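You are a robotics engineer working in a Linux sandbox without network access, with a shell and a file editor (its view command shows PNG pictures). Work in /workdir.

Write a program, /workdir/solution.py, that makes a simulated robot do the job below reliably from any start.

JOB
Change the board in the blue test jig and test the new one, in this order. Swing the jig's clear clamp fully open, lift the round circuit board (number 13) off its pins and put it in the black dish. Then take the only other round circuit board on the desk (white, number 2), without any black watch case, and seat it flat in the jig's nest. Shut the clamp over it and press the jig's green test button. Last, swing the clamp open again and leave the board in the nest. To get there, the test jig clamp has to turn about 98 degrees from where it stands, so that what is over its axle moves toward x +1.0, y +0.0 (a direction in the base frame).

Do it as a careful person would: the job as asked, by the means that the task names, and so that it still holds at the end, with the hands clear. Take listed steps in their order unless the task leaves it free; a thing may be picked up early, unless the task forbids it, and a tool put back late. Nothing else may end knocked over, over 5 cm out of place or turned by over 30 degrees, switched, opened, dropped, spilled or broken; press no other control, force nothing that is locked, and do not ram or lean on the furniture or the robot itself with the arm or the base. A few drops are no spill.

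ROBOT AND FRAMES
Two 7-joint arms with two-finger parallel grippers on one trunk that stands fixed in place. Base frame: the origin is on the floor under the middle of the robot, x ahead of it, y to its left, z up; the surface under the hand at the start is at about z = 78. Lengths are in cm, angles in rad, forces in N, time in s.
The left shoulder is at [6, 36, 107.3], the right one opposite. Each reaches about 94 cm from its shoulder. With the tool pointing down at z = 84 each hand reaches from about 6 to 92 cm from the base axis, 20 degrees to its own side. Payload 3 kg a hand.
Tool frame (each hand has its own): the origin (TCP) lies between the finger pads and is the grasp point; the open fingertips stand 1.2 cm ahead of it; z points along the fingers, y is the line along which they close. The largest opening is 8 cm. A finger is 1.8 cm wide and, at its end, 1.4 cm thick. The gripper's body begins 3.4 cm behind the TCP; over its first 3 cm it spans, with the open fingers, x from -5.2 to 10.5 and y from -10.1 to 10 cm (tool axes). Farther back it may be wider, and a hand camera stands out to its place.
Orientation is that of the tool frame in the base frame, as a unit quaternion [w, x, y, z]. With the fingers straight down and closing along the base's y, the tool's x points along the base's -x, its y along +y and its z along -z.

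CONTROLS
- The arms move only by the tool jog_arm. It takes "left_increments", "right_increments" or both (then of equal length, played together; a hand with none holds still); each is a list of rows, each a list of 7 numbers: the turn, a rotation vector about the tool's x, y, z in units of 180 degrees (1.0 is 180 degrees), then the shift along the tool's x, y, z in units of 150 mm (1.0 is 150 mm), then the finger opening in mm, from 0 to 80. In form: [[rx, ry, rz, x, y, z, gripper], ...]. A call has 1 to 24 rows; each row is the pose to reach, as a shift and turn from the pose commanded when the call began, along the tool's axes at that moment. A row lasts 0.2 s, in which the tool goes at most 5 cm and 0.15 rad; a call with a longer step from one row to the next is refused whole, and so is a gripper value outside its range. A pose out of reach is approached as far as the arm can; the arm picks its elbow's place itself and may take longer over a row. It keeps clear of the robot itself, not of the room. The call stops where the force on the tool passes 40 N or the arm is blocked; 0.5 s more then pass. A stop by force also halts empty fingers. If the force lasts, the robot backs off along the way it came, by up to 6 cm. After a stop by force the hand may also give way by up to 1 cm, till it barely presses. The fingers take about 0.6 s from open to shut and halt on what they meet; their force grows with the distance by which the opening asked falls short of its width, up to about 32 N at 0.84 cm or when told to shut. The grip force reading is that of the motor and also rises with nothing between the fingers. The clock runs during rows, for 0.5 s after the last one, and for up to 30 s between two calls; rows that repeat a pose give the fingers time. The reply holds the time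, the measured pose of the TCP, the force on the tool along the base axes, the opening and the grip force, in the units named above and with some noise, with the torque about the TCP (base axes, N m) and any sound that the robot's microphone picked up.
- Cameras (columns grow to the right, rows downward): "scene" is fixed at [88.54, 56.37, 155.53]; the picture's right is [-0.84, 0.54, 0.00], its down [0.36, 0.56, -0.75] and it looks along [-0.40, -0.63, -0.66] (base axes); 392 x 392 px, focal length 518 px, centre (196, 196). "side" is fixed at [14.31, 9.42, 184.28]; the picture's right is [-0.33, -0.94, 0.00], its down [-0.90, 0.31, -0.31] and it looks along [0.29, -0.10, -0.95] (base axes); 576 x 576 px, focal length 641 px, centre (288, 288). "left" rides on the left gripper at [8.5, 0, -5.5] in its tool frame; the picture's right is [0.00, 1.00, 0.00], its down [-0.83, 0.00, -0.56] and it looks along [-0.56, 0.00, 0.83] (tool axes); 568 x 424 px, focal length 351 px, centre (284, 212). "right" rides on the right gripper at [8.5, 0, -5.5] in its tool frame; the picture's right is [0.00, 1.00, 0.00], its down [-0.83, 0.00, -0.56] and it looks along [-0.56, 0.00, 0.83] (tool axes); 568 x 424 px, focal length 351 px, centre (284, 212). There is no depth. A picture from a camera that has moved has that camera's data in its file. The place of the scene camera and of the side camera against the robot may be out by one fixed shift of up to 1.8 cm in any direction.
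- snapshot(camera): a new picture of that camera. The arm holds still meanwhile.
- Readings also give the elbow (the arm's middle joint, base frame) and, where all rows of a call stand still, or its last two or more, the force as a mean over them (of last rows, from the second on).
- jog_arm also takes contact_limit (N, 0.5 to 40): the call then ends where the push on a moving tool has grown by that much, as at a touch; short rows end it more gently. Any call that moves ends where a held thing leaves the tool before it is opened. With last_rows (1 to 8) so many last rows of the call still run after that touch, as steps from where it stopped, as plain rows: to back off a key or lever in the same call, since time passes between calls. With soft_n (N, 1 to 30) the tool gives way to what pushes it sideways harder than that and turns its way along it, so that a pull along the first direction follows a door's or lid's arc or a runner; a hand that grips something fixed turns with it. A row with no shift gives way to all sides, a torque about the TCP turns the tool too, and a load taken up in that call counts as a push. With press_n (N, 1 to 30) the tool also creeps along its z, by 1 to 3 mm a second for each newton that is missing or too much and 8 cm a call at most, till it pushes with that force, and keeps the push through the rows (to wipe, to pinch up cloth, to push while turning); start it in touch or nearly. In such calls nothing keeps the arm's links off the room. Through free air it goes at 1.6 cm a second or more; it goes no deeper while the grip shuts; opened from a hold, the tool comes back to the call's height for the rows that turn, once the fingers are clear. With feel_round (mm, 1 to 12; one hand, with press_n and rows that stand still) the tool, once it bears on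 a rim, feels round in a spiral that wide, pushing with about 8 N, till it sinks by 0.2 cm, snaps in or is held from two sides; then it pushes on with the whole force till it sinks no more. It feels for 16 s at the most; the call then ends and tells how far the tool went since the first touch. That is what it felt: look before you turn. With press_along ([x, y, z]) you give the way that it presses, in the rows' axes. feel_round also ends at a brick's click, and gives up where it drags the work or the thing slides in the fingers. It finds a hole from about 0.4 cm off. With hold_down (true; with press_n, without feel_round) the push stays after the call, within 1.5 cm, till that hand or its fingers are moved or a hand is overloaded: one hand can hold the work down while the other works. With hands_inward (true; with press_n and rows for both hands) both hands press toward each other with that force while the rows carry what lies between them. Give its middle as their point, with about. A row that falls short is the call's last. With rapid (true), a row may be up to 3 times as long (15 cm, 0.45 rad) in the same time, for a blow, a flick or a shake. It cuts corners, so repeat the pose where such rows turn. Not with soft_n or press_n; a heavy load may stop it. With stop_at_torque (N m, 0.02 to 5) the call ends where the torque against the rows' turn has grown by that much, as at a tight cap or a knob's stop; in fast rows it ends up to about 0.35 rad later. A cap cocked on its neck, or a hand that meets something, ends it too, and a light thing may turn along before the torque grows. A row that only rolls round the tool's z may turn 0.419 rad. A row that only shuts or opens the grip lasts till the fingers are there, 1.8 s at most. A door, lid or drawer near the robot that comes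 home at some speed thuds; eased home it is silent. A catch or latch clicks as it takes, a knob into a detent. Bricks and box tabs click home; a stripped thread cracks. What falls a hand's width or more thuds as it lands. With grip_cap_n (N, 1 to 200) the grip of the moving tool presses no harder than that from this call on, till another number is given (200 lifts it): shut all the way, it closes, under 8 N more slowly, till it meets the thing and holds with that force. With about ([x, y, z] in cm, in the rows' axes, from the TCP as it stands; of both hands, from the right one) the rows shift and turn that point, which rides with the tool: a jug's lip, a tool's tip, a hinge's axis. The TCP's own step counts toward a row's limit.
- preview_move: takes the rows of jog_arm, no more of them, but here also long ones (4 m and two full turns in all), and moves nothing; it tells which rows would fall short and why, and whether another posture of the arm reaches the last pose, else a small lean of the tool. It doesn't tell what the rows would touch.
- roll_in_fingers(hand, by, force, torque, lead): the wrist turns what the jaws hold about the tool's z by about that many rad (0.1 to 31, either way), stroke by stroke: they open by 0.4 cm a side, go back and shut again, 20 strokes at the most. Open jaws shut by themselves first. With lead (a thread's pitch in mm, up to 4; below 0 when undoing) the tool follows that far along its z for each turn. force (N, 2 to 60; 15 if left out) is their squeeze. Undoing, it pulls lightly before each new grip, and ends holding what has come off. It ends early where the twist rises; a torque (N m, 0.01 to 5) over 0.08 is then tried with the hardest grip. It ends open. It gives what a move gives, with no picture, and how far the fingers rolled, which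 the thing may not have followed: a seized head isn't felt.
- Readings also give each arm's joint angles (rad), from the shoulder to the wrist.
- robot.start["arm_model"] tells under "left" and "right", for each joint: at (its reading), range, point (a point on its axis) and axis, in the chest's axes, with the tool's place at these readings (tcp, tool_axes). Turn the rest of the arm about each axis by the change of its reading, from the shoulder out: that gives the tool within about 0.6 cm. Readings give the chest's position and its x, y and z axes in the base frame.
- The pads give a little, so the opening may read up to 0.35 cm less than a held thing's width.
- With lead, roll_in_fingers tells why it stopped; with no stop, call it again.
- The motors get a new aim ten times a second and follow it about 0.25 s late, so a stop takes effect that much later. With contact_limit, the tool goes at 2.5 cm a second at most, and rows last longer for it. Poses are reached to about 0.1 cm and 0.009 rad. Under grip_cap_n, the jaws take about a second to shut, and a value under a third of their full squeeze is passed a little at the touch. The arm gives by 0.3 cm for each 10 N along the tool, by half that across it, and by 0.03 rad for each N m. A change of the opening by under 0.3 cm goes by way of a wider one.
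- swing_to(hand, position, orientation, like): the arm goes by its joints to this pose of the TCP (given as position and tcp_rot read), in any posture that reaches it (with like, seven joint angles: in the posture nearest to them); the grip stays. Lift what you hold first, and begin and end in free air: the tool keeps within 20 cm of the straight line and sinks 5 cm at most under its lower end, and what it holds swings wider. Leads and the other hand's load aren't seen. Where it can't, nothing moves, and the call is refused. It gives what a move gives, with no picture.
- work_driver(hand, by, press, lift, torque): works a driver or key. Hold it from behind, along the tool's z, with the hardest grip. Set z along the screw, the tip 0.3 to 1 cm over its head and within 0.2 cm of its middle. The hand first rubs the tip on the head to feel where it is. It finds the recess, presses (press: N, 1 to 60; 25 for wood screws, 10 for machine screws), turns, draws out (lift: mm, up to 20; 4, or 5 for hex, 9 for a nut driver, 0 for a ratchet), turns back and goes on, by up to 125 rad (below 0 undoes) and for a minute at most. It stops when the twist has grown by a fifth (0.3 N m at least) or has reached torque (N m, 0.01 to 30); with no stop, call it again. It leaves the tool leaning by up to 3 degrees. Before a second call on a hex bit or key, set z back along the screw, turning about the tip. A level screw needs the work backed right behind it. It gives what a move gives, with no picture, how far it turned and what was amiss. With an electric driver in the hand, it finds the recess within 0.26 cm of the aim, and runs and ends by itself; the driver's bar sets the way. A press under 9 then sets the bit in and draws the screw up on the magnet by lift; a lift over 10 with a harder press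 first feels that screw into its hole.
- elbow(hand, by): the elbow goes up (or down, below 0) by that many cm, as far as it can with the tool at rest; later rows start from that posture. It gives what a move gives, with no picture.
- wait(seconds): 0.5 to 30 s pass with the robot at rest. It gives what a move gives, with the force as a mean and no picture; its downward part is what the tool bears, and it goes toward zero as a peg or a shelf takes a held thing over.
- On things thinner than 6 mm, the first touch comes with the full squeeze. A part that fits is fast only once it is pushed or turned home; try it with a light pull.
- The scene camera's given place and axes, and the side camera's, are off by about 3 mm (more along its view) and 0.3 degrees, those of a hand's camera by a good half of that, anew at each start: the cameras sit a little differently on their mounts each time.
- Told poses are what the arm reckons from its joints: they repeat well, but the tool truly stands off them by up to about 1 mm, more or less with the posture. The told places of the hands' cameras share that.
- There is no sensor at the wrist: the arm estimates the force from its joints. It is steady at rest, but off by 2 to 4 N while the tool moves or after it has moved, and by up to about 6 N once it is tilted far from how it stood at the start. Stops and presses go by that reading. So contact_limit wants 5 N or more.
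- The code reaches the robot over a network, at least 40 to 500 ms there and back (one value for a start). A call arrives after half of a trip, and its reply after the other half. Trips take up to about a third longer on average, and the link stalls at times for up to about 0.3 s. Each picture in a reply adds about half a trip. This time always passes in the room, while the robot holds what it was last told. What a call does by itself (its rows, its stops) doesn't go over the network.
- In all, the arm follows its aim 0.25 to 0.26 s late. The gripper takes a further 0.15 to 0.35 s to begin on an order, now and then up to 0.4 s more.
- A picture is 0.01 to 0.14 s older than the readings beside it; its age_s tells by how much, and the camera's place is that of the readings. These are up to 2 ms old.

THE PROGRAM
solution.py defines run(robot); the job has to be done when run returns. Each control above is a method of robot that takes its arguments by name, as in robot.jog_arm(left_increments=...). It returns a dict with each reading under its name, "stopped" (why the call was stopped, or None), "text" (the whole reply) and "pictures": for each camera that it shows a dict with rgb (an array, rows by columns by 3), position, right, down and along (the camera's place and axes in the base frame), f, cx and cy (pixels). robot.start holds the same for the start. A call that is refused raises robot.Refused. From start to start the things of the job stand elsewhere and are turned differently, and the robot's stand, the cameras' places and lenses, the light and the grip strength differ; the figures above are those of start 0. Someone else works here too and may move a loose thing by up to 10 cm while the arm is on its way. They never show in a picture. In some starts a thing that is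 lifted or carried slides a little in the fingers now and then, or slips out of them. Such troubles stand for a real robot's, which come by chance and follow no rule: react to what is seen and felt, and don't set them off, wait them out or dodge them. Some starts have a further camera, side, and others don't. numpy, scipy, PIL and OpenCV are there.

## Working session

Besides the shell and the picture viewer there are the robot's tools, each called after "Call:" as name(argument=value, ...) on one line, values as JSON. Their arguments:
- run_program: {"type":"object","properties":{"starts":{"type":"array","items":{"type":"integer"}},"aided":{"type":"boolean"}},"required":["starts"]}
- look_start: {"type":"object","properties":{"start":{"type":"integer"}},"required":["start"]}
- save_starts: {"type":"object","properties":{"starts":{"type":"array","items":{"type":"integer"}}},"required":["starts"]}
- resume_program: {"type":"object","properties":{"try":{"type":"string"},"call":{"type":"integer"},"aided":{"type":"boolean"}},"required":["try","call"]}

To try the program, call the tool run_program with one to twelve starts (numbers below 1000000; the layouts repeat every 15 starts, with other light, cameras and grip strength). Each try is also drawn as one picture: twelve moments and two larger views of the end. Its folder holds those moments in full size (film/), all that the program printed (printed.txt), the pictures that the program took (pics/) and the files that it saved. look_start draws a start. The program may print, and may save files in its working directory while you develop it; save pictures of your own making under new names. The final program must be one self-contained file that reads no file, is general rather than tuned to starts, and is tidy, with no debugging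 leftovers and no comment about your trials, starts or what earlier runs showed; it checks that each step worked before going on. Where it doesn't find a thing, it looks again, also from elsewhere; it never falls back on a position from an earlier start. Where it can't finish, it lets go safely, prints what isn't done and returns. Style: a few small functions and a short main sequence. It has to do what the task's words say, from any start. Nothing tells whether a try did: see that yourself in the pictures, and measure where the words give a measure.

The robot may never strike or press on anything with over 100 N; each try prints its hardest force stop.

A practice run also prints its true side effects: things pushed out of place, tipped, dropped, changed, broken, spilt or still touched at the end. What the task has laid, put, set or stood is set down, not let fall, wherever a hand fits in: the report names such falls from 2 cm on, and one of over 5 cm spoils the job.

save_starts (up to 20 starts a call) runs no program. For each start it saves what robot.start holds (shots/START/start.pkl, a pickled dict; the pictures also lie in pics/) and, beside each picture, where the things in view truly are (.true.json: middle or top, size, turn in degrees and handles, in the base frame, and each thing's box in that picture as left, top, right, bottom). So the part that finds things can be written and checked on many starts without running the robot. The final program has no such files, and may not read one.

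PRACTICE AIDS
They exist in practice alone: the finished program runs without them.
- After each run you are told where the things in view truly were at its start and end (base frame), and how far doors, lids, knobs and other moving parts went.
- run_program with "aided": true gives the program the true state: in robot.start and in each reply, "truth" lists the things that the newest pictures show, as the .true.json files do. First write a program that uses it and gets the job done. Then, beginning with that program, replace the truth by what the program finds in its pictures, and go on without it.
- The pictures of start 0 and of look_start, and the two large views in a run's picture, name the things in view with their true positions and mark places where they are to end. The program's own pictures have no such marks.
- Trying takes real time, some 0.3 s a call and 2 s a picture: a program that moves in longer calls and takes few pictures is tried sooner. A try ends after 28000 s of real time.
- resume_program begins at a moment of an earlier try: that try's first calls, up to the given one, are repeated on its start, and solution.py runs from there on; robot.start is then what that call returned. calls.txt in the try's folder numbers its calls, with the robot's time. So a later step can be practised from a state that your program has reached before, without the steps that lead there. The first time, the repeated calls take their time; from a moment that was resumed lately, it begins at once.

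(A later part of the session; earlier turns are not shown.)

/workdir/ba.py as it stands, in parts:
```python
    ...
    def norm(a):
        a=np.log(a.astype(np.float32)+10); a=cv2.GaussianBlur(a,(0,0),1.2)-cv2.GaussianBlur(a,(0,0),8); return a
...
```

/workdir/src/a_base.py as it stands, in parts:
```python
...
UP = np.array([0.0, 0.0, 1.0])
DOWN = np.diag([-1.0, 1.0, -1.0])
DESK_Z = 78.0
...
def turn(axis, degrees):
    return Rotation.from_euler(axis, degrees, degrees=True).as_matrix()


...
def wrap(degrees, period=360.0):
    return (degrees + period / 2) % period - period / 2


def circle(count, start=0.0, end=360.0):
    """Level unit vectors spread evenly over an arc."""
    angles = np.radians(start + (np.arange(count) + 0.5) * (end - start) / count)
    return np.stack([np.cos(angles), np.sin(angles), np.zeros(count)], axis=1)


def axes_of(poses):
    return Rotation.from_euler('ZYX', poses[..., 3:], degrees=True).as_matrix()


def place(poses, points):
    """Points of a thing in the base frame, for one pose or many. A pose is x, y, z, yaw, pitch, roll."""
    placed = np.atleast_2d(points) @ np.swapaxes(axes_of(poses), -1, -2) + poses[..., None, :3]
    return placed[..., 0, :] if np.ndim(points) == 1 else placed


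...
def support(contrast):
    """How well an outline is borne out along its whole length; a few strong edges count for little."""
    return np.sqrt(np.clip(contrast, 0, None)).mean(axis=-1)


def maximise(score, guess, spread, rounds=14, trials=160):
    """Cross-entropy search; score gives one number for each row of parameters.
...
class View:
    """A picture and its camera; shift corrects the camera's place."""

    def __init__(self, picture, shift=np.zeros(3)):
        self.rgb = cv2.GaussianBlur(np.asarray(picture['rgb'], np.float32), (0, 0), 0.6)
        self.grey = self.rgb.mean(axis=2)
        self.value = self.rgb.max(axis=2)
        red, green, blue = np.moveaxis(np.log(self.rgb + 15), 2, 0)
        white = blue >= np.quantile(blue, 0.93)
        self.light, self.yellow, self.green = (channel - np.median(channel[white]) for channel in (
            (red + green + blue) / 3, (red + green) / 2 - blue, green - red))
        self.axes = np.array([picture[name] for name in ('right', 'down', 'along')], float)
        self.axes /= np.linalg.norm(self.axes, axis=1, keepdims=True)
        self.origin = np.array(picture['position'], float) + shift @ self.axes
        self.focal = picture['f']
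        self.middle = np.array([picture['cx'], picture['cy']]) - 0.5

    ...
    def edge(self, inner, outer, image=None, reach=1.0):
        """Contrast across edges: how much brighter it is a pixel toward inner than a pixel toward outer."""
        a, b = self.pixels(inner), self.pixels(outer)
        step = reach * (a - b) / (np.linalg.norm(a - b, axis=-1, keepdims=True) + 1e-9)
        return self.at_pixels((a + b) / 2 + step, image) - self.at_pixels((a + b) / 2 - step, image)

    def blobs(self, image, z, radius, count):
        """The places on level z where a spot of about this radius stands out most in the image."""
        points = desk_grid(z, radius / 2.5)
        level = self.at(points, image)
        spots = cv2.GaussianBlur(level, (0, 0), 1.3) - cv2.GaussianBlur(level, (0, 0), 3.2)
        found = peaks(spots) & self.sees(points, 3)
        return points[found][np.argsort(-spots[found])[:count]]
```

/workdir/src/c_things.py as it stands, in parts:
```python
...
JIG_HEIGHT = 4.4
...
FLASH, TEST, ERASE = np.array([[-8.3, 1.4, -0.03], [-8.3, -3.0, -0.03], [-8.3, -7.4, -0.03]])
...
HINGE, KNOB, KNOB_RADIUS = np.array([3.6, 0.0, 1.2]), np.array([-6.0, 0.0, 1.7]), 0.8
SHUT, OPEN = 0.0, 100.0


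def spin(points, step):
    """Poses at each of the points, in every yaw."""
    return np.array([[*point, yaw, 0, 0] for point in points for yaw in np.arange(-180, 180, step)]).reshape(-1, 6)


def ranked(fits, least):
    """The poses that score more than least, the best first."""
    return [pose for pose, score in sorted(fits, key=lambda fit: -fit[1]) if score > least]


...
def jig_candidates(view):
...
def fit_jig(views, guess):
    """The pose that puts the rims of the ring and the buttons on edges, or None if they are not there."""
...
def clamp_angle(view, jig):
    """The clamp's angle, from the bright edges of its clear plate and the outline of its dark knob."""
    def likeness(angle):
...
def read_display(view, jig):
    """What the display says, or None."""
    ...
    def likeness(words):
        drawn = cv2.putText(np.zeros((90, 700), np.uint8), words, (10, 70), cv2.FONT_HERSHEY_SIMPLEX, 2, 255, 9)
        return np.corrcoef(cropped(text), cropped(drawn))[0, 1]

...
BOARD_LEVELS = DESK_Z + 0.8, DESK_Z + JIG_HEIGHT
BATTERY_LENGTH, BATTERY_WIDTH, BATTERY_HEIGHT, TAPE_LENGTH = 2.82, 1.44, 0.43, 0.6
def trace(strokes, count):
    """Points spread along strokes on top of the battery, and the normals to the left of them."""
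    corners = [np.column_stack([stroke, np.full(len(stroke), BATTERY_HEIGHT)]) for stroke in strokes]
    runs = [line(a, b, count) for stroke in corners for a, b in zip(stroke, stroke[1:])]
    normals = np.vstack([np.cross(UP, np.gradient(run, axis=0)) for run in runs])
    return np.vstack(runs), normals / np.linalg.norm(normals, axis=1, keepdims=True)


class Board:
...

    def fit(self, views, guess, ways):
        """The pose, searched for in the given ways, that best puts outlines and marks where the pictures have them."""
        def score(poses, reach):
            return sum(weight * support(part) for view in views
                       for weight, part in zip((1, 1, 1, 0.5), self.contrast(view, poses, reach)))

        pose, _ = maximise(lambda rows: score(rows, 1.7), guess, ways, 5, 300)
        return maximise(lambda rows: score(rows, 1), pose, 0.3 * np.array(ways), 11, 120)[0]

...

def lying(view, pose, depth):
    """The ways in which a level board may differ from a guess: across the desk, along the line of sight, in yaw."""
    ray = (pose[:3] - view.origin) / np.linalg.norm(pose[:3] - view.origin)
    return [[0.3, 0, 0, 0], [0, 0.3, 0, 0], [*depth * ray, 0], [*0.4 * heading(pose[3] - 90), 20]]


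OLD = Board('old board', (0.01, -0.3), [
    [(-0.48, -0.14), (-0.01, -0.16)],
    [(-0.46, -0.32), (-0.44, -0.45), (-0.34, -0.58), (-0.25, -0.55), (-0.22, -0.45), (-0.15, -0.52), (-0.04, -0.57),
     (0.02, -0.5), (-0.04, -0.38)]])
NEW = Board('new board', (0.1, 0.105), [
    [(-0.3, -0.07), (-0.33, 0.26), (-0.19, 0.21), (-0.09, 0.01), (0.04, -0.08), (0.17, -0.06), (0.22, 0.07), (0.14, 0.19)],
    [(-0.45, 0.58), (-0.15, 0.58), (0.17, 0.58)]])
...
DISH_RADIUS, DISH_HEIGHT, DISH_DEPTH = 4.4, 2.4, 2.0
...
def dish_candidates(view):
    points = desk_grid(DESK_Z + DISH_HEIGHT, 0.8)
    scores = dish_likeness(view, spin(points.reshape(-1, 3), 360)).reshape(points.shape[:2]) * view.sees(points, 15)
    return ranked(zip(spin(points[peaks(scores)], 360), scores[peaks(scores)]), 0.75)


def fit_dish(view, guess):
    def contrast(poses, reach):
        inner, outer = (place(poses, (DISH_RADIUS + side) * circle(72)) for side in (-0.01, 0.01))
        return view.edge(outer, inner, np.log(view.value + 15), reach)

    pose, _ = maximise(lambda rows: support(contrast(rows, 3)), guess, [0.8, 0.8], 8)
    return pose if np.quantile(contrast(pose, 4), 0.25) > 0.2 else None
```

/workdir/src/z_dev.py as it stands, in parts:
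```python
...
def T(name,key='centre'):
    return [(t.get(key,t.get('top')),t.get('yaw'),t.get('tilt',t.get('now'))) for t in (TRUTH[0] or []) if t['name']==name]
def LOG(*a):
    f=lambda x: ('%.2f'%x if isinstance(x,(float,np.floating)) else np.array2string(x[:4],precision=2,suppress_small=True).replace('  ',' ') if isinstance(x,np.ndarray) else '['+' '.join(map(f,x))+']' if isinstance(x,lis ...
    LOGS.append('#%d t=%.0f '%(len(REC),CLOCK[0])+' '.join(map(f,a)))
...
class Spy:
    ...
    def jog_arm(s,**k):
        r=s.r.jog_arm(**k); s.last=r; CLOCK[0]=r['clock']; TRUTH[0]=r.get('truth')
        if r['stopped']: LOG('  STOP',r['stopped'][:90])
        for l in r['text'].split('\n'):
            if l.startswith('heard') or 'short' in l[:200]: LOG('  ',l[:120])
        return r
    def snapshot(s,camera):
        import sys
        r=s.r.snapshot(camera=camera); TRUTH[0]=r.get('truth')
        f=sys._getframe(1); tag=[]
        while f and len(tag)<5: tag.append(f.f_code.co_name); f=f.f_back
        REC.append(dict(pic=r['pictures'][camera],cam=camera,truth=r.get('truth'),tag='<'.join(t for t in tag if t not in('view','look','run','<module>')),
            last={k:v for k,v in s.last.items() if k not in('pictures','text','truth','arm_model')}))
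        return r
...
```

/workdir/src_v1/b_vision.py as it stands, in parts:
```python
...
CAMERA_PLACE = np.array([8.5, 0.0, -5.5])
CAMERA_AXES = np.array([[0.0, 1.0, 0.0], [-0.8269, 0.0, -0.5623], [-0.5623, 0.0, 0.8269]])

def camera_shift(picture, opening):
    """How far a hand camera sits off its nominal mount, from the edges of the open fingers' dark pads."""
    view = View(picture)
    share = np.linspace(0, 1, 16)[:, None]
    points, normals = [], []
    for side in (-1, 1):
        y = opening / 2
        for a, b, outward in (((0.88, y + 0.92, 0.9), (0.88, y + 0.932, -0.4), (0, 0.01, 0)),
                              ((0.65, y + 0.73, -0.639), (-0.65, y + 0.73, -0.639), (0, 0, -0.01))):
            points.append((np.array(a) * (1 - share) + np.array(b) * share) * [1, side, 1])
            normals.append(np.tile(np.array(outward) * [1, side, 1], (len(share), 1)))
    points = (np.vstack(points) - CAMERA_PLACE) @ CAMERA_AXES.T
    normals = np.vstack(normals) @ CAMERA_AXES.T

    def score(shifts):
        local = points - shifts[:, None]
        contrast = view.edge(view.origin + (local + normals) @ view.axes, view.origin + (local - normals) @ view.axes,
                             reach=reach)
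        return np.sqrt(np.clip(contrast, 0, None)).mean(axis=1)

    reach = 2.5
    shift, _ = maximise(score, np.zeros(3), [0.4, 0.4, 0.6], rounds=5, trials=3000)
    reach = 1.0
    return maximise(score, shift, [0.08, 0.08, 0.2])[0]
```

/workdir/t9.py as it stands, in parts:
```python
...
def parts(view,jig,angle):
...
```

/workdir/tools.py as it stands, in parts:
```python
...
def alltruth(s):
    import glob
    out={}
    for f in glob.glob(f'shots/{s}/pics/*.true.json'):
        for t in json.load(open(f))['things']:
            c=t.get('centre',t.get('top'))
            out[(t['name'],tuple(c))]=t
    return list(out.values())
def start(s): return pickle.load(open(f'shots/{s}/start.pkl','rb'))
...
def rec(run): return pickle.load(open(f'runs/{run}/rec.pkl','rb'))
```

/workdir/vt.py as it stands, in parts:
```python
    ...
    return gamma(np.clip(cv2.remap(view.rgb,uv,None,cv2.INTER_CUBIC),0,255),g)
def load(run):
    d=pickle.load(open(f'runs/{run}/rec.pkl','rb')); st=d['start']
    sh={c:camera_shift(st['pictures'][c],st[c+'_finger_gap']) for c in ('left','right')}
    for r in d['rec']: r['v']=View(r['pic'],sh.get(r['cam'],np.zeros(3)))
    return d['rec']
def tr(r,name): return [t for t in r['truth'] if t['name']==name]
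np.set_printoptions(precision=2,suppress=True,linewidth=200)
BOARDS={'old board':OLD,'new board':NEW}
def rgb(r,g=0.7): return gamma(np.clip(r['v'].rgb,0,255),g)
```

```bash
cd /workdir && cat runs/017_start0/log.txt
```

```text
#0 t=5 traverse [[-1, -2, -6], [-1, -2, -3], [-1, -2, -3], [-1, -2, -3], [-1, -2, -3], [-1, -2, -3]]
#0 t=14 down6 [[8, -2, 0], [9, -3, 1], [8, -3, 1], [8, -3, 1], [9, -3, 1], [9, -3, 1]]
#0 t=23 [0.05, 0, 0] [[0, 0, 0], [0, 0, 0], [-1, 0, 0], [-1, 0, 0], [-1, 0, 0]]
#0 t=30 [0.05, 0, 0] [[0, 0, 0], [1, 0, 0], [1, 0, 0], [0, 0, 0], [0, 0, 0]]
#0 t=38 [-0.05, 0, 0] [[0, 0, 0], [1, 0, 0], [1, 0, 0], [0, 0, 0], [0, 0, 0]]
#0 t=46 [-0.05, 0, 0] [[0, 0, 0], [1, 0, 0], [1, 0, 0], [0, 0, 0], [0, 0, 0]]
#0 t=53 [0, 0.05, 0] [[-8, 8, 1], [-8, 7, 1], [-8, 7, 1], [-8, 8, 1], [-8, 8, 1]]
#0 t=60 [0, 0.05, 0] [[0, -1, 0], [0, 0, 0], [0, 0, 0], [0, 0, 0], [0, 0, 0]]
#0 t=68 [0, -0.05, 0] [[0, -1, 0], [0, 0, 0], [0, 0, 0], [0, 0, 0], [0, 0, 0]]
#0 t=76 [0, -0.1, 0] [[3, -14, -3], [3, -14, -2], [3, -14, -2], [3, -14, -2], [3, -14, -2]]
#0 t=83 [0, 0, -0.5] [[2, 1, -49], [2, 0, -49], [2, 0, -49], [2, 1, -49], [2, 1, -49]]
#0 t=91 [0, 0, -0.5] [[-2, 0, -50], [-1, 0, -50], [-1, 0, -50], [-1, 0, -50], [-1, 0, -50]]
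#0 t=98 [0, 0, -0.5] [[2, 1, -52], [2, 1, -51], [2, 1, -51], [2, 1, -51], [2, 1, -51]]
#0 t=107 slow -1 [[1, -2, -102], [1, -2, -102], [1, -2, -102], [1, -2, -102], [1, -2, -102]]
#0 t=114 still [0. 0. 0.]
#0 t=116 still [0. 0. 0.]
#0 t=117 still [0. 0. 0.]
#0 t=119 still [0. 0. 0.]
```

```bash
cd /workdir && cat > t24.py <<'EOF'
from vt import *
np.set_printoptions(precision=3)
for run in ('013_start0','015_start1','015_start4','015_start9','016_start5'):
    d=pickle.load(open(f'runs/{run}/rec.pkl','rb')); R=d['rec']; st=d['start']
    for cam in('left','right'):
        M=[];y=[];rt=[];As=[]
        for r in R:
            if r['cam']!=cam: continue
            l=r['last']; w,x,yy,z=l[cam+'_tcp_rot']; A=Rotation.from_quat([x,yy,z,w]).as_matrix()
            C=np.array([r['pic'][k] for k in('right','down','along')])
            M.append(np.c_[A,np.eye(3)]); y.append(r['pic']['position']-np.array(l[cam+'_position'])-A@CAMERA_PLACE); As.append(A)
            rt.append(np.degrees(Rotation.from_matrix(CAMERA_AXES.T@C@A).as_rotvec()))
        if len(M)<5: continue
        Y=np.array(y); M=np.vstack(M); rt=np.array(rt); As=np.array(As)
        sol=np.linalg.lstsq(M,Y.ravel(),rcond=None)[0]
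        Yt=np.einsum('ni,nij->nj',Y,As); rb=np.einsum('nij,nj->ni',As,rt)
        print(run,cam,len(Y),'base',Y.mean(0),Y.std(0),'tool std',Yt.std(0),'rot tool',rt.mean(0),rt.std(0),'base',rb.std(0),'shift',camera_shift(st['pictures'][cam],8.0)@CAMERA_AXES)
EOF
python3 t24.py
```

```text
013_start0 left 17 base [-0.04   0.027  0.035] [0.013 0.013 0.017] tool std [0.015 0.013 0.018] rot tool [ 0.021  0.002 -0.081] [0.062 0.036 0.048] base [0.059 0.036 0.045] shift [-0.203 -0.072  0.311]
013_start0 right 16 base [-0.014 -0.084 -0.092] [0.008 0.02  0.026] tool std [0.039 0.017 0.025] rot tool [-0.023  0.002 -0.106] [0.042 0.059 0.052] base [0.038 0.055 0.051] shift [ 0.045  0.136 -0.114]
015_start1 left 14 base [-0.053 -0.034  0.051] [0.017 0.011 0.013] tool std [0.018 0.012 0.011] rot tool [0.104 0.    0.079] [0.041 0.046 0.056] base [0.034 0.047 0.051] shift [-0.092 -0.17   0.273]
015_start1 right 28 base [ 0.083 -0.034 -0.102] [0.016 0.016 0.019] tool std [0.025 0.031 0.025] rot tool [ 0.087 -0.033  0.076] [0.041 0.042 0.039] base [0.044 0.036 0.038] shift [ 0.077 -0.157 -0.117]
015_start4 left 7 base [ 0.019 -0.017  0.032] [0.016 0.012 0.015] tool std [0.02  0.012 0.017] rot tool [ 0.031  0.029 -0.028] [0.046 0.069 0.024] base [0.047 0.069 0.026] shift [ 0.222 -0.058 -0.129]
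015_start4 right 32 base [-0.005  0.075 -0.08 ] [0.022 0.02  0.02 ] tool std [0.038 0.022 0.019] rot tool [ 0.041 -0.002 -0.031] [0.047 0.048 0.053] base [0.049 0.049 0.051] shift [ 0.095 -0.011  0.057]
015_start9 left 30 base [0.031 0.012 0.035] [0.016 0.018 0.016] tool std [0.019 0.018 0.019] rot tool [-0.049  0.076 -0.034] [0.042 0.044 0.055] base [0.041 0.044 0.052] shift [ 0.103 -0.09   0.115]
015_start9 right 12 base [-0.058  0.045 -0.079] [0.012 0.019 0.018] tool std [0.029 0.028 0.024] rot tool [-0.026  0.087 -0.037] [0.049 0.05  0.052] base [0.047 0.047 0.048] shift [ 0.045 -0.019 -0.028]
016_start5 right 19 base [ 0.067  0.043 -0.086] [0.016 0.016 0.014] tool std [0.041 0.021 0.017] rot tool [ 0.017 -0.104  0.046] [0.042 0.052 0.054] base [0.053 0.049 0.055] shift [ 0.249 -0.265 -0.177]
```

```bash
cd /workdir && python3 -c "
from tools import *
S={}
for s in (2,3,4,5,10,11,12,14):
    for t in alltruth(s):
        if 'size' in t and len(t['size'])==3 and t['name']!='parts dish': S[t['name'],tuple(t['centre'])]=(t['size'],t['yaw'])
import glob
for run in ('015_start4','016_start5'):
  for r in rec(run)['rec']:
    for t in r['truth'] or []:
        if 'size' in t and len(t['size'])==3 and t['name'] not in [k[0] for k in S]: S[t['name'],tuple(t['centre'])]=(t['size'],t['yaw'])
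for k,v in S.items(): print(k,v)
"
```

```text
('circuit board', (66.7, 16.5, 82.5)) ([3.5, 3.5, 0.8], -90.0)
('circuit board', (74.6, -15.7, 79.5)) ([3.5, 3.5, 0.8], -90.0)
('charger', (56.5, 36.5, 79.7)) ([25.0, 12.5, 3.4], -90.0)
('wristwatch', (67.1, -15.2, 80.2)) ([5.8, 2.8, 4.3], -90.0)
('test jig', (61.5, 13.5, 80.9)) ([15.0, 20.0, 5.8], -90.0)
('twin-tip probe', (68.0, 39.9, 78.6)) ([12.3, 1.8, 1.2], -90.0)
('watch case', (75.2, -15.8, 78.6)) ([3.9, 3.9, 1.0], 6.0)
('parts dish', (26.1, -13.3, 79.2)) ([8.9, 8.7, 2.4], -78.0)
('top gift box', (73.5, -44.6, 91.8)) ([9.6, 9.6, 5.4], -96.0)
('middle gift box', (73.9, -44.1, 86.3)) ([9.6, 9.6, 5.4], -94.0)
('rubber stamp', (78.5, 17.5, 81.9)) ([6.2, 3.2, 7.8], -90.0)
('multimeter', (74.5, 53.5, 80.2)) ([9.0, 16.0, 4.3], -90.0)
('antistatic brush', (56.9, -57.5, 78.6)) ([13.0, 1.2, 1.8], 0.0)
('bottom gift box', (73.4, -43.9, 80.7)) ([9.6, 9.6, 5.4], -94.0)
```

```bash
cd /workdir && python3 - <<'EOF'
p='/workdir/src/a_base.py'; s=open(p).read()
s=s.replace('''    """A picture and its camera; shift corrects the camera's place."""

    def __init__(self, picture, shift=np.zeros(3)):''','''    """A picture and its camera."""

    def __init__(self, picture, origin=None):''')
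s=s.replace("self.origin = np.array(picture['position'], float) + shift @ self.axes","self.origin = np.array(picture['position'] if origin is None else origin, float)")
open(p,'w').write(s)
p='/workdir/src/b_vision.py'; s=open(p).read()
s=s.replace('''def camera_shift(picture, opening):
    """How far a hand camera sits off its nominal mount, from the edges of the open fingers' dark pads."""''','''def camera_place(picture, opening):
    """Where a hand camera really sits in the tool's frame, from the edges of the open fingers' dark pads."""''')
s=s.replace("return maximise(score, shift, [0.08, 0.08, 0.2])[0]","return CAMERA_PLACE + maximise(score, shift, [0.08, 0.08, 0.2])[0] @ CAMERA_AXES")
open(p,'w').write(s)

p='/workdir/src/c_things.py'; s=open(p).read()
a=s.index('    def fit(self, views'); b=s.index('def lying(')
s=s[:a]+'''    def match(self, views, poses, reach=1.3):
        return np.mean([sum(map(support, self.contrast(view, poses, reach))) for view in views], axis=0)

    def fit(self, views, guess, ways):
        """The pose, searched for in the given ways, that best puts outlines and marks where the pictures have them."""
        pose, _ = maximise(lambda rows: self.match(views, rows, 1.7), guess, ways, 5, 300)
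        return maximise(lambda rows: self.match(views, rows, 1.0), pose, 0.3 * np.array(ways), 11, 120)[0]

    def is_at(self, view, pose):
        """Tells whether a close picture shows this board's tape and number at the pose."""
        tape, _, number, _ = map(support, self.contrast(view, pose, 1.3))
        return tape > 0.3 and number > 0.26

    def candidates(self, view, near=np.zeros(2), within=np.inf):
        """Places within a distance of near that look like the board, the likeliest first."""
        rough = []
        for level in BOARD_LEVELS:
            tapes = view.blobs(view.yellow, level + BATTERY_HEIGHT, 0.55, 2000)
            poses = spin(tapes[np.linalg.norm(tapes[:, :2] - near[:2], axis=1) < within][:300], 15)
            if len(poses):
                poses[:, :3] = place(poses, -self.battery - [1.1, 0, BATTERY_HEIGHT])
                scores = self.likeness(view, poses).reshape(-1, 24)
                best = poses.reshape(-1, 24, 6)[np.arange(len(scores)), scores.argmax(axis=1)]
                rough += [maximise(lambda rows: self.likeness(view, rows), pose, [0.3, 0.3, 0, 15], 4, 60)
                          for pose in best[np.argsort(-scores.max(axis=1))[:16]]]
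        fits = [self.fit([view], pose, lying(view, pose, 0.7)) for pose, score in rough if score > 0.7]
        return ranked([(pose, self.match([view], pose)) for pose in fits], 1.2)


'''+s[b:]
s=s.replace('''    """The poses that score more than least, the best first."""
    return [pose for pose, score in sorted(fits, key=lambda fit: -fit[1]) if score > least]''','''    """The distinct poses that score more than least, the best first."""
    poses = [pose for pose, score in sorted(fits, key=lambda fit: -fit[1]) if score > least]
    return [pose for i, pose in enumerate(poses) if all(apart(pose, other) > 3 for other in poses[:i])]''')
s=s.replace('''SHUT, OPEN = 0.0, 100.0
''','''SHUT, OPEN = 0.0, 100.0
JIG_BOXES = [([-15.7, -11.0, -5.0], [5.3, 5.0, 0.0]), ([3.2, -3.8, 0.0], [7.5, 3.8, 8.6])]
''')
open(p,'w').write(s)
p='/workdir/src/a_base.py'; s=open(p).read()
s=s.replace('''def circle(''','''def apart(a, b):
    """The level distance between two points or poses."""
    return np.linalg.norm(a[:2] - b[:2])


def circle(''',1)
open(p,'w').write(s)
p='/workdir/vt.py'; s=open(p).read()
s=s[:s.index('def load(')]+'''def load(run):
    d=pickle.load(open(f'runs/{run}/rec.pkl','rb')); st=d['start']
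    sh={c:camera_place(st['pictures'][c],st[c+'_finger_gap']) for c in ('left','right')}
    for r in d['rec']:
        c=r['cam']; o=None
        if c in sh:
            w,x,y,z=r['last'][c+'_tcp_rot']; r['A']=Rotation.from_quat([x,y,z,w]).as_matrix(); r['P']=np.array(r['last'][c+'_position']); o=r['P']+r['A']@sh[c]
        r['v']=View(r['pic'],o)
    return d['rec']
'''+s[s.index('def tr('):]
open(p,'w').write(s)
EOF
cat > src/d_hand.py <<'EOF'


# ---------------------------------------------------------------- the hands

TRAVEL_Z = DESK_Z + 17.0


class Unfinished(Exception):
    """The job cannot go on."""


def leaning(yaw, lean):
    """Tool axes with the fingers down and the wrist leaning back from the heading yaw, toward the camera."""
    return turn('z', yaw) @ turn('y', -lean) @ DOWN


class Hand:
    def __init__(self, robot, name):
        self.robot, self.name = robot, name
        self.read(robot.start)
        self.gap = min(self.opening, 8.0)
        self.camera = camera_place(robot.start['pictures'][name], self.opening)
        self.load = None

    def read(self, reply):
        w, x, y, z = reply[self.name + '_tcp_rot']
        self.position = np.array(reply[self.name + '_position'], float)
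        self.axes = Rotation.from_quat([x, y, z, w]).as_matrix()
        self.opening = reply[self.name + '_finger_gap']

    def follow(self, poses, **options):
        """Goes through the poses, one row each; tells whether nothing stopped the hand."""
        for first in range(0, len(poses), 24):
            rows = [[*Rotation.from_matrix(self.axes.T @ axes).as_rotvec() / np.pi,
                     *(position - self.position) @ self.axes / 15, 10 * self.gap]
                    for position, axes in poses[first:first + 24]]
            reply = self.robot.jog_arm(**{self.name + '_increments': np.array(rows).tolist()}, **options)
            self.read(reply)
            if reply['stopped']:
                return False
        return True

    def move(self, position, axes=None, step=3.5, rest=2, **options):
        """Goes in a straight line, gently with a load, and rests there; tells whether the hand got there."""
        swing = Rotation.from_matrix(np.eye(3) if axes is None else self.axes.T @ axes).as_rotvec()
        step = min(step, 1.5) if self.load else step
        count = int(max(np.linalg.norm(position - self.position) / step, np.linalg.norm(swing) / 0.12)) + 1
        poses = [(self.position + share * (position - self.position), self.axes @ Rotation.from_rotvec(share * swing).as_matrix())
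                 for share in np.minimum(np.arange(1, count + rest + 1) / count, 1)]
        return self.follow(poses, **options) and np.linalg.norm(position - self.position) < 0.7

    def rise(self, height):
        return self.move(self.position + height * UP, step=1.0)

    def descend(self, position, axes):
        """Comes down on a pose in short stages, each making up for what the last missed; stops at a touch."""
        return all(self.move(position + height * UP, axes, step=0.6, contact_limit=8) for height in (1.5, 1.0, 0.5, 0.0))

    def travel(self, position, axes, height=TRAVEL_Z):
        """Goes up, across at this height at least, and down."""
        way = [(position, axes)]
        if apart(position, self.position) > 8 or np.trace(self.axes.T @ axes) < 2.5:
            if position[2] < height - 0.5:
                way.insert(0, (np.append(position[:2], height), axes))
            if self.position[2] < height - 0.5:
                way.insert(0, (np.append(self.position[:2], height), None))
        return all(self.move(*pose) for pose in way)

    def grip(self, gap, **options):
        """Sets the fingers and waits till they stand still."""
        self.gap = gap
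        for _ in range(4):
            before = self.opening
            self.move(self.position, rest=4, **options)
            if abs(self.opening - gap) < 0.08 or abs(self.opening - before) < 0.03:
                break

    def pinch(self, width, force):
        """Shuts the fingers; tells whether something of this width is between them."""
        self.grip(0, grip_cap_n=force)
        return abs(self.opening - width) < 0.25

    def let_go(self):
        """Opens the fingers just enough, and lifts them clear."""
        self.grip(min(self.opening + 0.45, 8.0))
        self.load = None
        self.rise(4.0)

    def view(self):
        return View(self.robot.snapshot(camera=self.name)['pictures'][self.name], self.position + self.axes @ self.camera)

    def look(self, target, distance, yaw=0.0, elevation=None):
        """A picture of the target, taken along the heading yaw: steeply near the trunk, less so far from it."""
        axes = leaning(yaw, 56 - (elevation or np.interp(np.hypot(*target[:2]), [30, 80], [80, 60])))
        self.gap = self.gap if self.load else 8.0
        self.travel(target[:3] - axes @ (CAMERA_PLACE + distance * CAMERA_AXES[2]), axes)
        return self.view()

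    def park(self):
        aside = np.array([48.0, 36.0 if self.name == 'left' else -36.0, DESK_Z + 28])
        if not self.load and np.linalg.norm(self.position - aside) > 2:
            self.travel(aside, DOWN)


# ---------------------------------------------------------------- holding a board

LEAN = 18.0
STEEP, LOW = 12.0, 3.5
BOARD_GRIP_N = 15
FINGER_EDGE = np.array([0.9, 0.0, 1.2])
HAND_OUTLINE = np.array([[x, y, 1.2] for x in (-0.9, 0.9) for y in (-3, 3)] + [[x, y, -3.4] for x in (7, 10.5) for y in (-2, 2)]
                        + [[x, y, -3.4] for x in (-2.5, 2.5) for y in range(-10, 11, 2)])


class Grip:
    """A way to hold a board by its battery with the fingers' lowest edges, clear of its other parts."""

    def __init__(self, side, edge, width, handicap):
        self.side, self.edge, self.width, self.handicap = side, np.array([*edge, 0.14]), width, handicap

    def tool_pose(self, board, pose, height=0.0):
        axes = axes_of(pose) @ leaning(self.side, LEAN)
        return place(pose, board.battery + self.edge) - axes @ FINGER_EDGE + height * UP, axes

    def cost(self, board, pose, jig):
        """How far the hand must turn, and much more for each part of it that would meet the jig or its open clamp."""
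        position, axes = self.tool_pose(board, pose)
        outline = (position + HAND_OUTLINE @ axes.T - jig[:3]) @ axes_of(jig)
        clashes = sum(np.all((outline > low) & (outline < high), axis=1).sum() for low, high in JIG_BOXES)
        return abs(wrap(pose[3] + self.side - jig[3])) + self.handicap + 100 * clashes


GRIPS = [Grip(180, (-0.32, 0), BATTERY_WIDTH, 0), Grip(0, (-1.1, 0), BATTERY_WIDTH, 40),
         Grip(-90, (0, 0.62), BATTERY_LENGTH, 40), Grip(90, (0, -0.62), BATTERY_LENGTH, 40)]


class Load:
    """A board in a hand."""

    def __init__(self, hand, board, grip, pose):
        self.hand, self.board, self.grip = hand, board, grip
        self.taken_from = pose
        self.keep(pose)

    def keep(self, pose):
        self.offset, self.axes = (pose[:3] - self.hand.position) @ self.hand.axes, self.hand.axes.T @ axes_of(pose)

    def pose(self):
        angles = Rotation.from_matrix(self.hand.axes @ self.axes).as_euler('ZYX', degrees=True)
        return np.append(self.hand.position + self.hand.axes @ self.offset, angles)

    def refit(self, view):
        """Follows what the board has shifted in the fingers, as far as the hand's picture can tell."""
        pose, across = self.pose(), self.hand.axes[:, 1]
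        fitted = self.board.fit([view], pose, [[*0.15 * across, 0], [0, 0, 0.25, 0], [0, 0, 0, 3]])
        LOG('refit', (fitted - pose)[:3] @ axes_of(pose), fitted[3] - pose[3], np.array([*map(support, self.board.contrast(view, fitted, 1.3))]))
        if self.board.is_at(view, fitted):
            self.keep(fitted)

    def level_at(self, target, yaw):
        """The tool's pose that holds the board level at the target, with the hand on the heading yaw."""
        axes = turn('z', yaw - self.grip.side) @ self.axes.T
        return target - axes @ self.offset, axes

    def carry(self, target, yaw):
        return self.hand.travel(*self.level_at(target, yaw), DESK_Z + JIG_HEIGHT + 5)
EOF
cat > src/e_find.py <<'EOF'


# ---------------------------------------------------------------- finding things

SURVEY = [np.array([x, y, DESK_Z + 2]) for x in (72.0, 42.0) for y in (-30.0, 0.0, 30.0)]


class Bench:
    """Both hands, and where the things were last seen."""

    def __init__(self, robot):
        self.robot = robot
        self.hands = [Hand(robot, 'left'), Hand(robot, 'right')]
        self.cameras = [name for name in ('side', 'scene') if name in robot.start['pictures']]
        self.seen = {}

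    def hand_for(self, point):
        """The hand that carries something, else the one on the point's side; the other one makes way."""
        hand, other = sorted(self.hands, key=lambda hand: (not hand.load, (hand.name == 'left') != (point[1] > 0)))
        other.park()
        return hand

    def leads(self, name, candidates):
        """Places to look at: where the thing was last, then what the fixed cameras and a survey of the desk suggest."""
        if name in self.seen:
            yield self.seen[name]
        for yaw in (0, 25):
            for hand in self.hands:
                hand.park()
            views = [View(self.robot.snapshot(camera=camera)['pictures'][camera]) for camera in self.cameras]
            found = [candidates(view) for view in views]
            yield from (poses[rank] for rank in range(2) for poses in found if rank < len(poses))
            for spot in SURVEY:
                yield from candidates(self.hand_for(spot).look(spot, 30, yaw if spot[1] <= 0 else -yaw))[:1]

    def find(self, name, candidates, examine):
        """The thing's pose, the hand that looks at it and that hand's picture."""
        for lead in self.leads(name, candidates):
            hand = self.hand_for(lead)
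            pose, view = examine(hand, lead)
            LOG('find', name, lead, pose)
            if pose is not None:
                self.seen[name] = pose
                return pose, hand, view
        raise Unfinished(f'the {name} is nowhere to be seen')

    def jig(self):
        def examine(hand, lead):
            for _ in range(3):
                view = hand.look(place(lead, [-0.5, -1.5, 0]), 22, lead[3], 61)
                found = jig_candidates(view)
                if not found:
                    break
                if apart(found[0], lead) < 1.5 and abs(wrap(found[0][3] - lead[3])) < 6:
                    return fit_jig([view], found[0]), view
                lead = found[0]
            return None, None

        return self.find('jig', jig_candidates, examine)

    def dish(self):
        def examine(hand, lead):
            view = hand.look(lead, 26)
            return fit_dish(view, lead), view

        return self.find('dish', dish_candidates, examine)

    def grips(self, board, pose):
        return sorted(GRIPS, key=lambda grip: grip.cost(board, pose, self.seen['jig']))

    def board(self, board):
        def examine(hand, lead):
            first = hand.look(lead, 23)
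            for guess in board.candidates(first, lead, 14)[:2]:
                hand.travel(*self.grips(board, guess)[0].tool_pose(board, guess, STEEP))
                view = hand.view()
                pose = board.fit([first, view], guess, lying(first, guess, 1.5))
                pose = board.fit([view], pose, lying(view, pose, 0.3))
                LOG('  guess', guess, pose, np.array([*map(support, board.contrast(view, pose, 1.3))]))
                if board.is_at(view, pose):
                    return pose, view
            return None, None

        return self.find(board.name, board.candidates, examine)
EOF
cat > src/f_job.py <<'EOF'


# ---------------------------------------------------------------- the job

TRIES = 8


def attempts(what):
    yield from range(TRIES)
    raise Unfinished(f'{TRIES} tries to {what} failed')


def swing_clamp(bench, goal):
    """Swings the clamp by its knob till it is seen to stand at the goal, SHUT or OPEN."""
    def on_knob(angle):
        axes = leaning(jig[3], 15 - 0.25 * angle)
        return place(jig, HINGE + turn('y', angle) @ KNOB) - 0.35 * axes[:, 2], axes

    for _ in attempts('swing the clamp'):
        jig, hand, view = bench.jig()
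        angle = clamp_angle(view, jig)
        LOG('clamp', angle, read_display(view, jig))
        angle = SHUT if angle < 3 else OPEN if angle > 94 else angle
        if angle == goal:
            return
        position, axes = on_knob(angle)
        hand.gap = 3.5
        if hand.travel(position + 4 * UP, axes) and hand.descend(position, axes):
            if hand.pinch(2 * KNOB_RADIUS, 4):
                end = goal + 1.5 * np.sign(goal - angle)
                hand.follow([on_knob(step) for step in [*np.linspace(angle, end, 23)[1:], end, end]])
            hand.grip(3.0)
        hand.rise(5.0)


def pick_board(bench, board, pose, hand, steep):
    """Takes a board by its battery, in another way if something stops the hand; hand.load tells whether that worked."""
    for grip in bench.grips(board, pose)[:2]:
        hand.gap = grip.width + 0.9
        if hand.travel(*grip.tool_pose(board, pose, LOW)):
            low = hand.view()
            pose = board.fit([steep, low], pose, lying(steep, pose, 0.7))
            pose = board.fit([steep, low], pose, np.diag([0.15, 0.15, 0.15, 2, 8, 8]))
            LOG('pick', grip.side, pose, pose[4:], np.array([*map(support, board.contrast(low, pose, 1.3))]))
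            if not board.is_at(low, pose):
                return
            position, axes = grip.tool_pose(board, pose)
            hand.descend(position, axes)
            if np.linalg.norm(hand.position - position) < 0.2:
                if hand.pinch(grip.width, BOARD_GRIP_N):
                    LOG('grip', hand.opening, hand.position - position)
                    hand.load = Load(hand, board, grip, pose)
                    hand.rise(LOW)
                    return
                hand.grip(grip.width + 0.9)
        hand.rise(LOW)


def lay_in_dish(bench, hand):
    """Lowers the held board into the dish as far as the fingers fit."""
    load, expected = hand.load, bench.seen['dish']
    if not load.carry(expected[:3] + 5.5 * UP, 0):
        return
    dish = fit_dish(hand.view(), expected)
    LOG('dish', dish)
    if dish is None:
        bench.dish()
    elif apart(dish, expected) > 1.5:
        bench.seen['dish'] = dish
    elif hand.move(*load.level_at(dish[:3] + UP, 0)):
        hand.move(*load.level_at(dish[:3] - 0.85 * UP, 0), step=0.2, contact_limit=6)
        hand.let_go()


def lay_in_nest(bench, hand):
    """Measures the ring and the held board with the same camera, and lowers the one into the other."""
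    load, jig, views = hand.load, bench.seen['jig'], []
    for height in (STEEP, LOW):
        if not load.carry(jig[:3] + height * UP, jig[3]):
            return
        views.append(hand.view())
        jig = fit_jig(views, jig)
        if jig is None:
            bench.jig()
            return
    load.refit(views[-1])
    hand.descend(*load.level_at(jig[:3] + 0.05 * UP, jig[3]))
    LOG('nest', jig, load.pose() - jig)
    if load.pose()[2] < jig[2] + 0.7:
        hand.let_go()


def transfer(bench, board, found, lay):
    """Picks the board up where it was found and lays it down; notes where it left the fingers."""
    pick_board(bench, board, *found)
    hand = found[1]
    load = hand.load
    for _ in attempts(f'lay the {board.name} down'):
        if hand.load and not hand.pinch(load.grip.width, BOARD_GRIP_N):
            hand.load = None
        if not hand.load:
            return
        lay(bench, hand)
        bench.seen[board.name] = load.pose()


def move_old_board(bench):
    bench.dish()
    bench.seen[OLD.name] = bench.seen['jig']
    for _ in attempts('put the old board in the dish'):
        found = bench.board(OLD)
        if apart(found[0], bench.seen['dish']) < DISH_RADIUS - 1:
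            return
        transfer(bench, OLD, found, lay_in_dish)


def is_seated(bench):
    jig, _, view = bench.jig()
    poses = [NEW.fit([view], np.append(jig[:3], pose[3:]), [0.3, 0.3, 0, 5]) for pose in NEW.candidates(view, jig, 3)[:1]]
    LOG('check', read_display(view, jig), [p - jig for p in poses])
    return read_display(view, jig) == 'LID OPEN'


def seat_new_board(bench):
    for _ in attempts('seat the new board'):
        transfer(bench, NEW, bench.board(NEW), lay_in_nest)
        if apart(bench.seen[NEW.name], bench.seen['jig']) < 3 and is_seated(bench):
            return


def press_test(bench):
    for attempt in attempts('press the test button'):
        jig, hand, view = bench.jig()
        LOG('test', read_display(view, jig))
        if read_display(view, jig) in ('TEST 2', 'PASS', 'FAIL'):
            bench.robot.wait(seconds=5)
            return
        position, axes = place(jig, TEST) + FINGER_EDGE[2] * UP, leaning(jig[3], 0)
        hand.gap = 0
        if hand.travel(position + 4 * UP, axes) and hand.descend(position + 0.4 * UP, axes):
            hand.move(position - min(0.22 + 0.08 * attempt, 0.5) * UP, step=0.25, rest=1, contact_limit=15)
        hand.rise(3.0)


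def run(robot):
    bench = Bench(robot)
    try:
        swing_clamp(bench, OPEN)
        move_old_board(bench)
        seat_new_board(bench)
        swing_clamp(bench, SHUT)
        press_test(bench)
        swing_clamp(bench, OPEN)
    except (Unfinished, robot.Refused) as trouble:
        print('Not done:', trouble)
    for hand in bench.hands:
        hand.park()
EOF
python3 - <<'EOF'
p='/workdir/src/c_things.py'; s=open(p).read()
a=s.index('def fit_dish')
s=s[:a]+'''def fit_dish(view, near):
    """The pose of the dish, if the picture shows its rim all round within a hand's breadth of near."""
    def contrast(poses, reach):
        inner, outer = (place(poses, (DISH_RADIUS + side) * circle(72)) for side in (-0.01, 0.01))
        return view.edge(outer, inner, np.log(view.value + 15), reach)

    for guess in dish_candidates(view):
        pose, _ = maximise(lambda rows: support(contrast(rows, 3)), guess, [0.8, 0.8], 8)
        if apart(pose, near) < 14 and np.quantile(contrast(pose, 4), 0.25) > 0.2:
            return pose
    return None
'''
open(p,'w').write(s)
EOF
./b.sh; cat > t25.py <<'EOF'
from vt import *
import time
for s in range(0,15):
    st=start(s); T=[t for t in alltruth(s) if t['name']=='parts dish'][0]['centre']; out=[]
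    for c in('side','scene'):
        t=time.time(); C=dish_candidates(View(st['pictures'][c])); out.append((c,['%.1f'%apart(p,np.array(T)) for p in C],'%.1fs'%(time.time()-t)))
    print(s,out)
EOF
python3 t25.py
```

```text
836 solution.py
0 [('side', ['0.4', '73.5'], '0.3s'), ('scene', ['4.3'], '0.2s')]
1 [('side', ['1.6'], '0.2s'), ('scene', ['1.6', '30.1'], '0.2s')]
2 [('side', ['1.9'], '0.2s'), ('scene', [], '0.2s')]
3 [('side', ['0.8'], '0.2s'), ('scene', ['52.0', '2.2', '29.5'], '0.2s')]
4 [('side', ['0.3'], '0.2s'), ('scene', [], '0.2s')]
5 [('side', [], '0.2s'), ('scene', ['0.6'], '0.2s')]
6 [('side', ['0.6', '44.9'], '0.2s'), ('scene', [], '0.2s')]
7 [('side', ['1.2', '50.4'], '0.2s'), ('scene', ['3.4'], '0.2s')]
8 [('side', ['0.7'], '0.2s'), ('scene', ['1.7'], '0.2s')]
9 [('side', ['0.4', '70.7'], '0.2s'), ('scene', ['3.4'], '0.2s')]
10 [('side', ['0.3', '59.5'], '0.2s'), ('scene', ['0.9'], '0.2s')]
11 [('side', ['0.8'], '0.2s'), ('scene', ['2.2', '29.0'], '0.2s')]
12 [('side', ['0.3', '74.0'], '0.2s'), ('scene', ['2.3'], '0.2s')]
13 [('side', ['0.9', '65.6'], '0.2s'), ('scene', ['2.5'], '0.2s')]
14 [('side', ['0.3', '56.4'], '0.2s'), ('scene', ['52.3', '1.6'], '0.2s')]
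```

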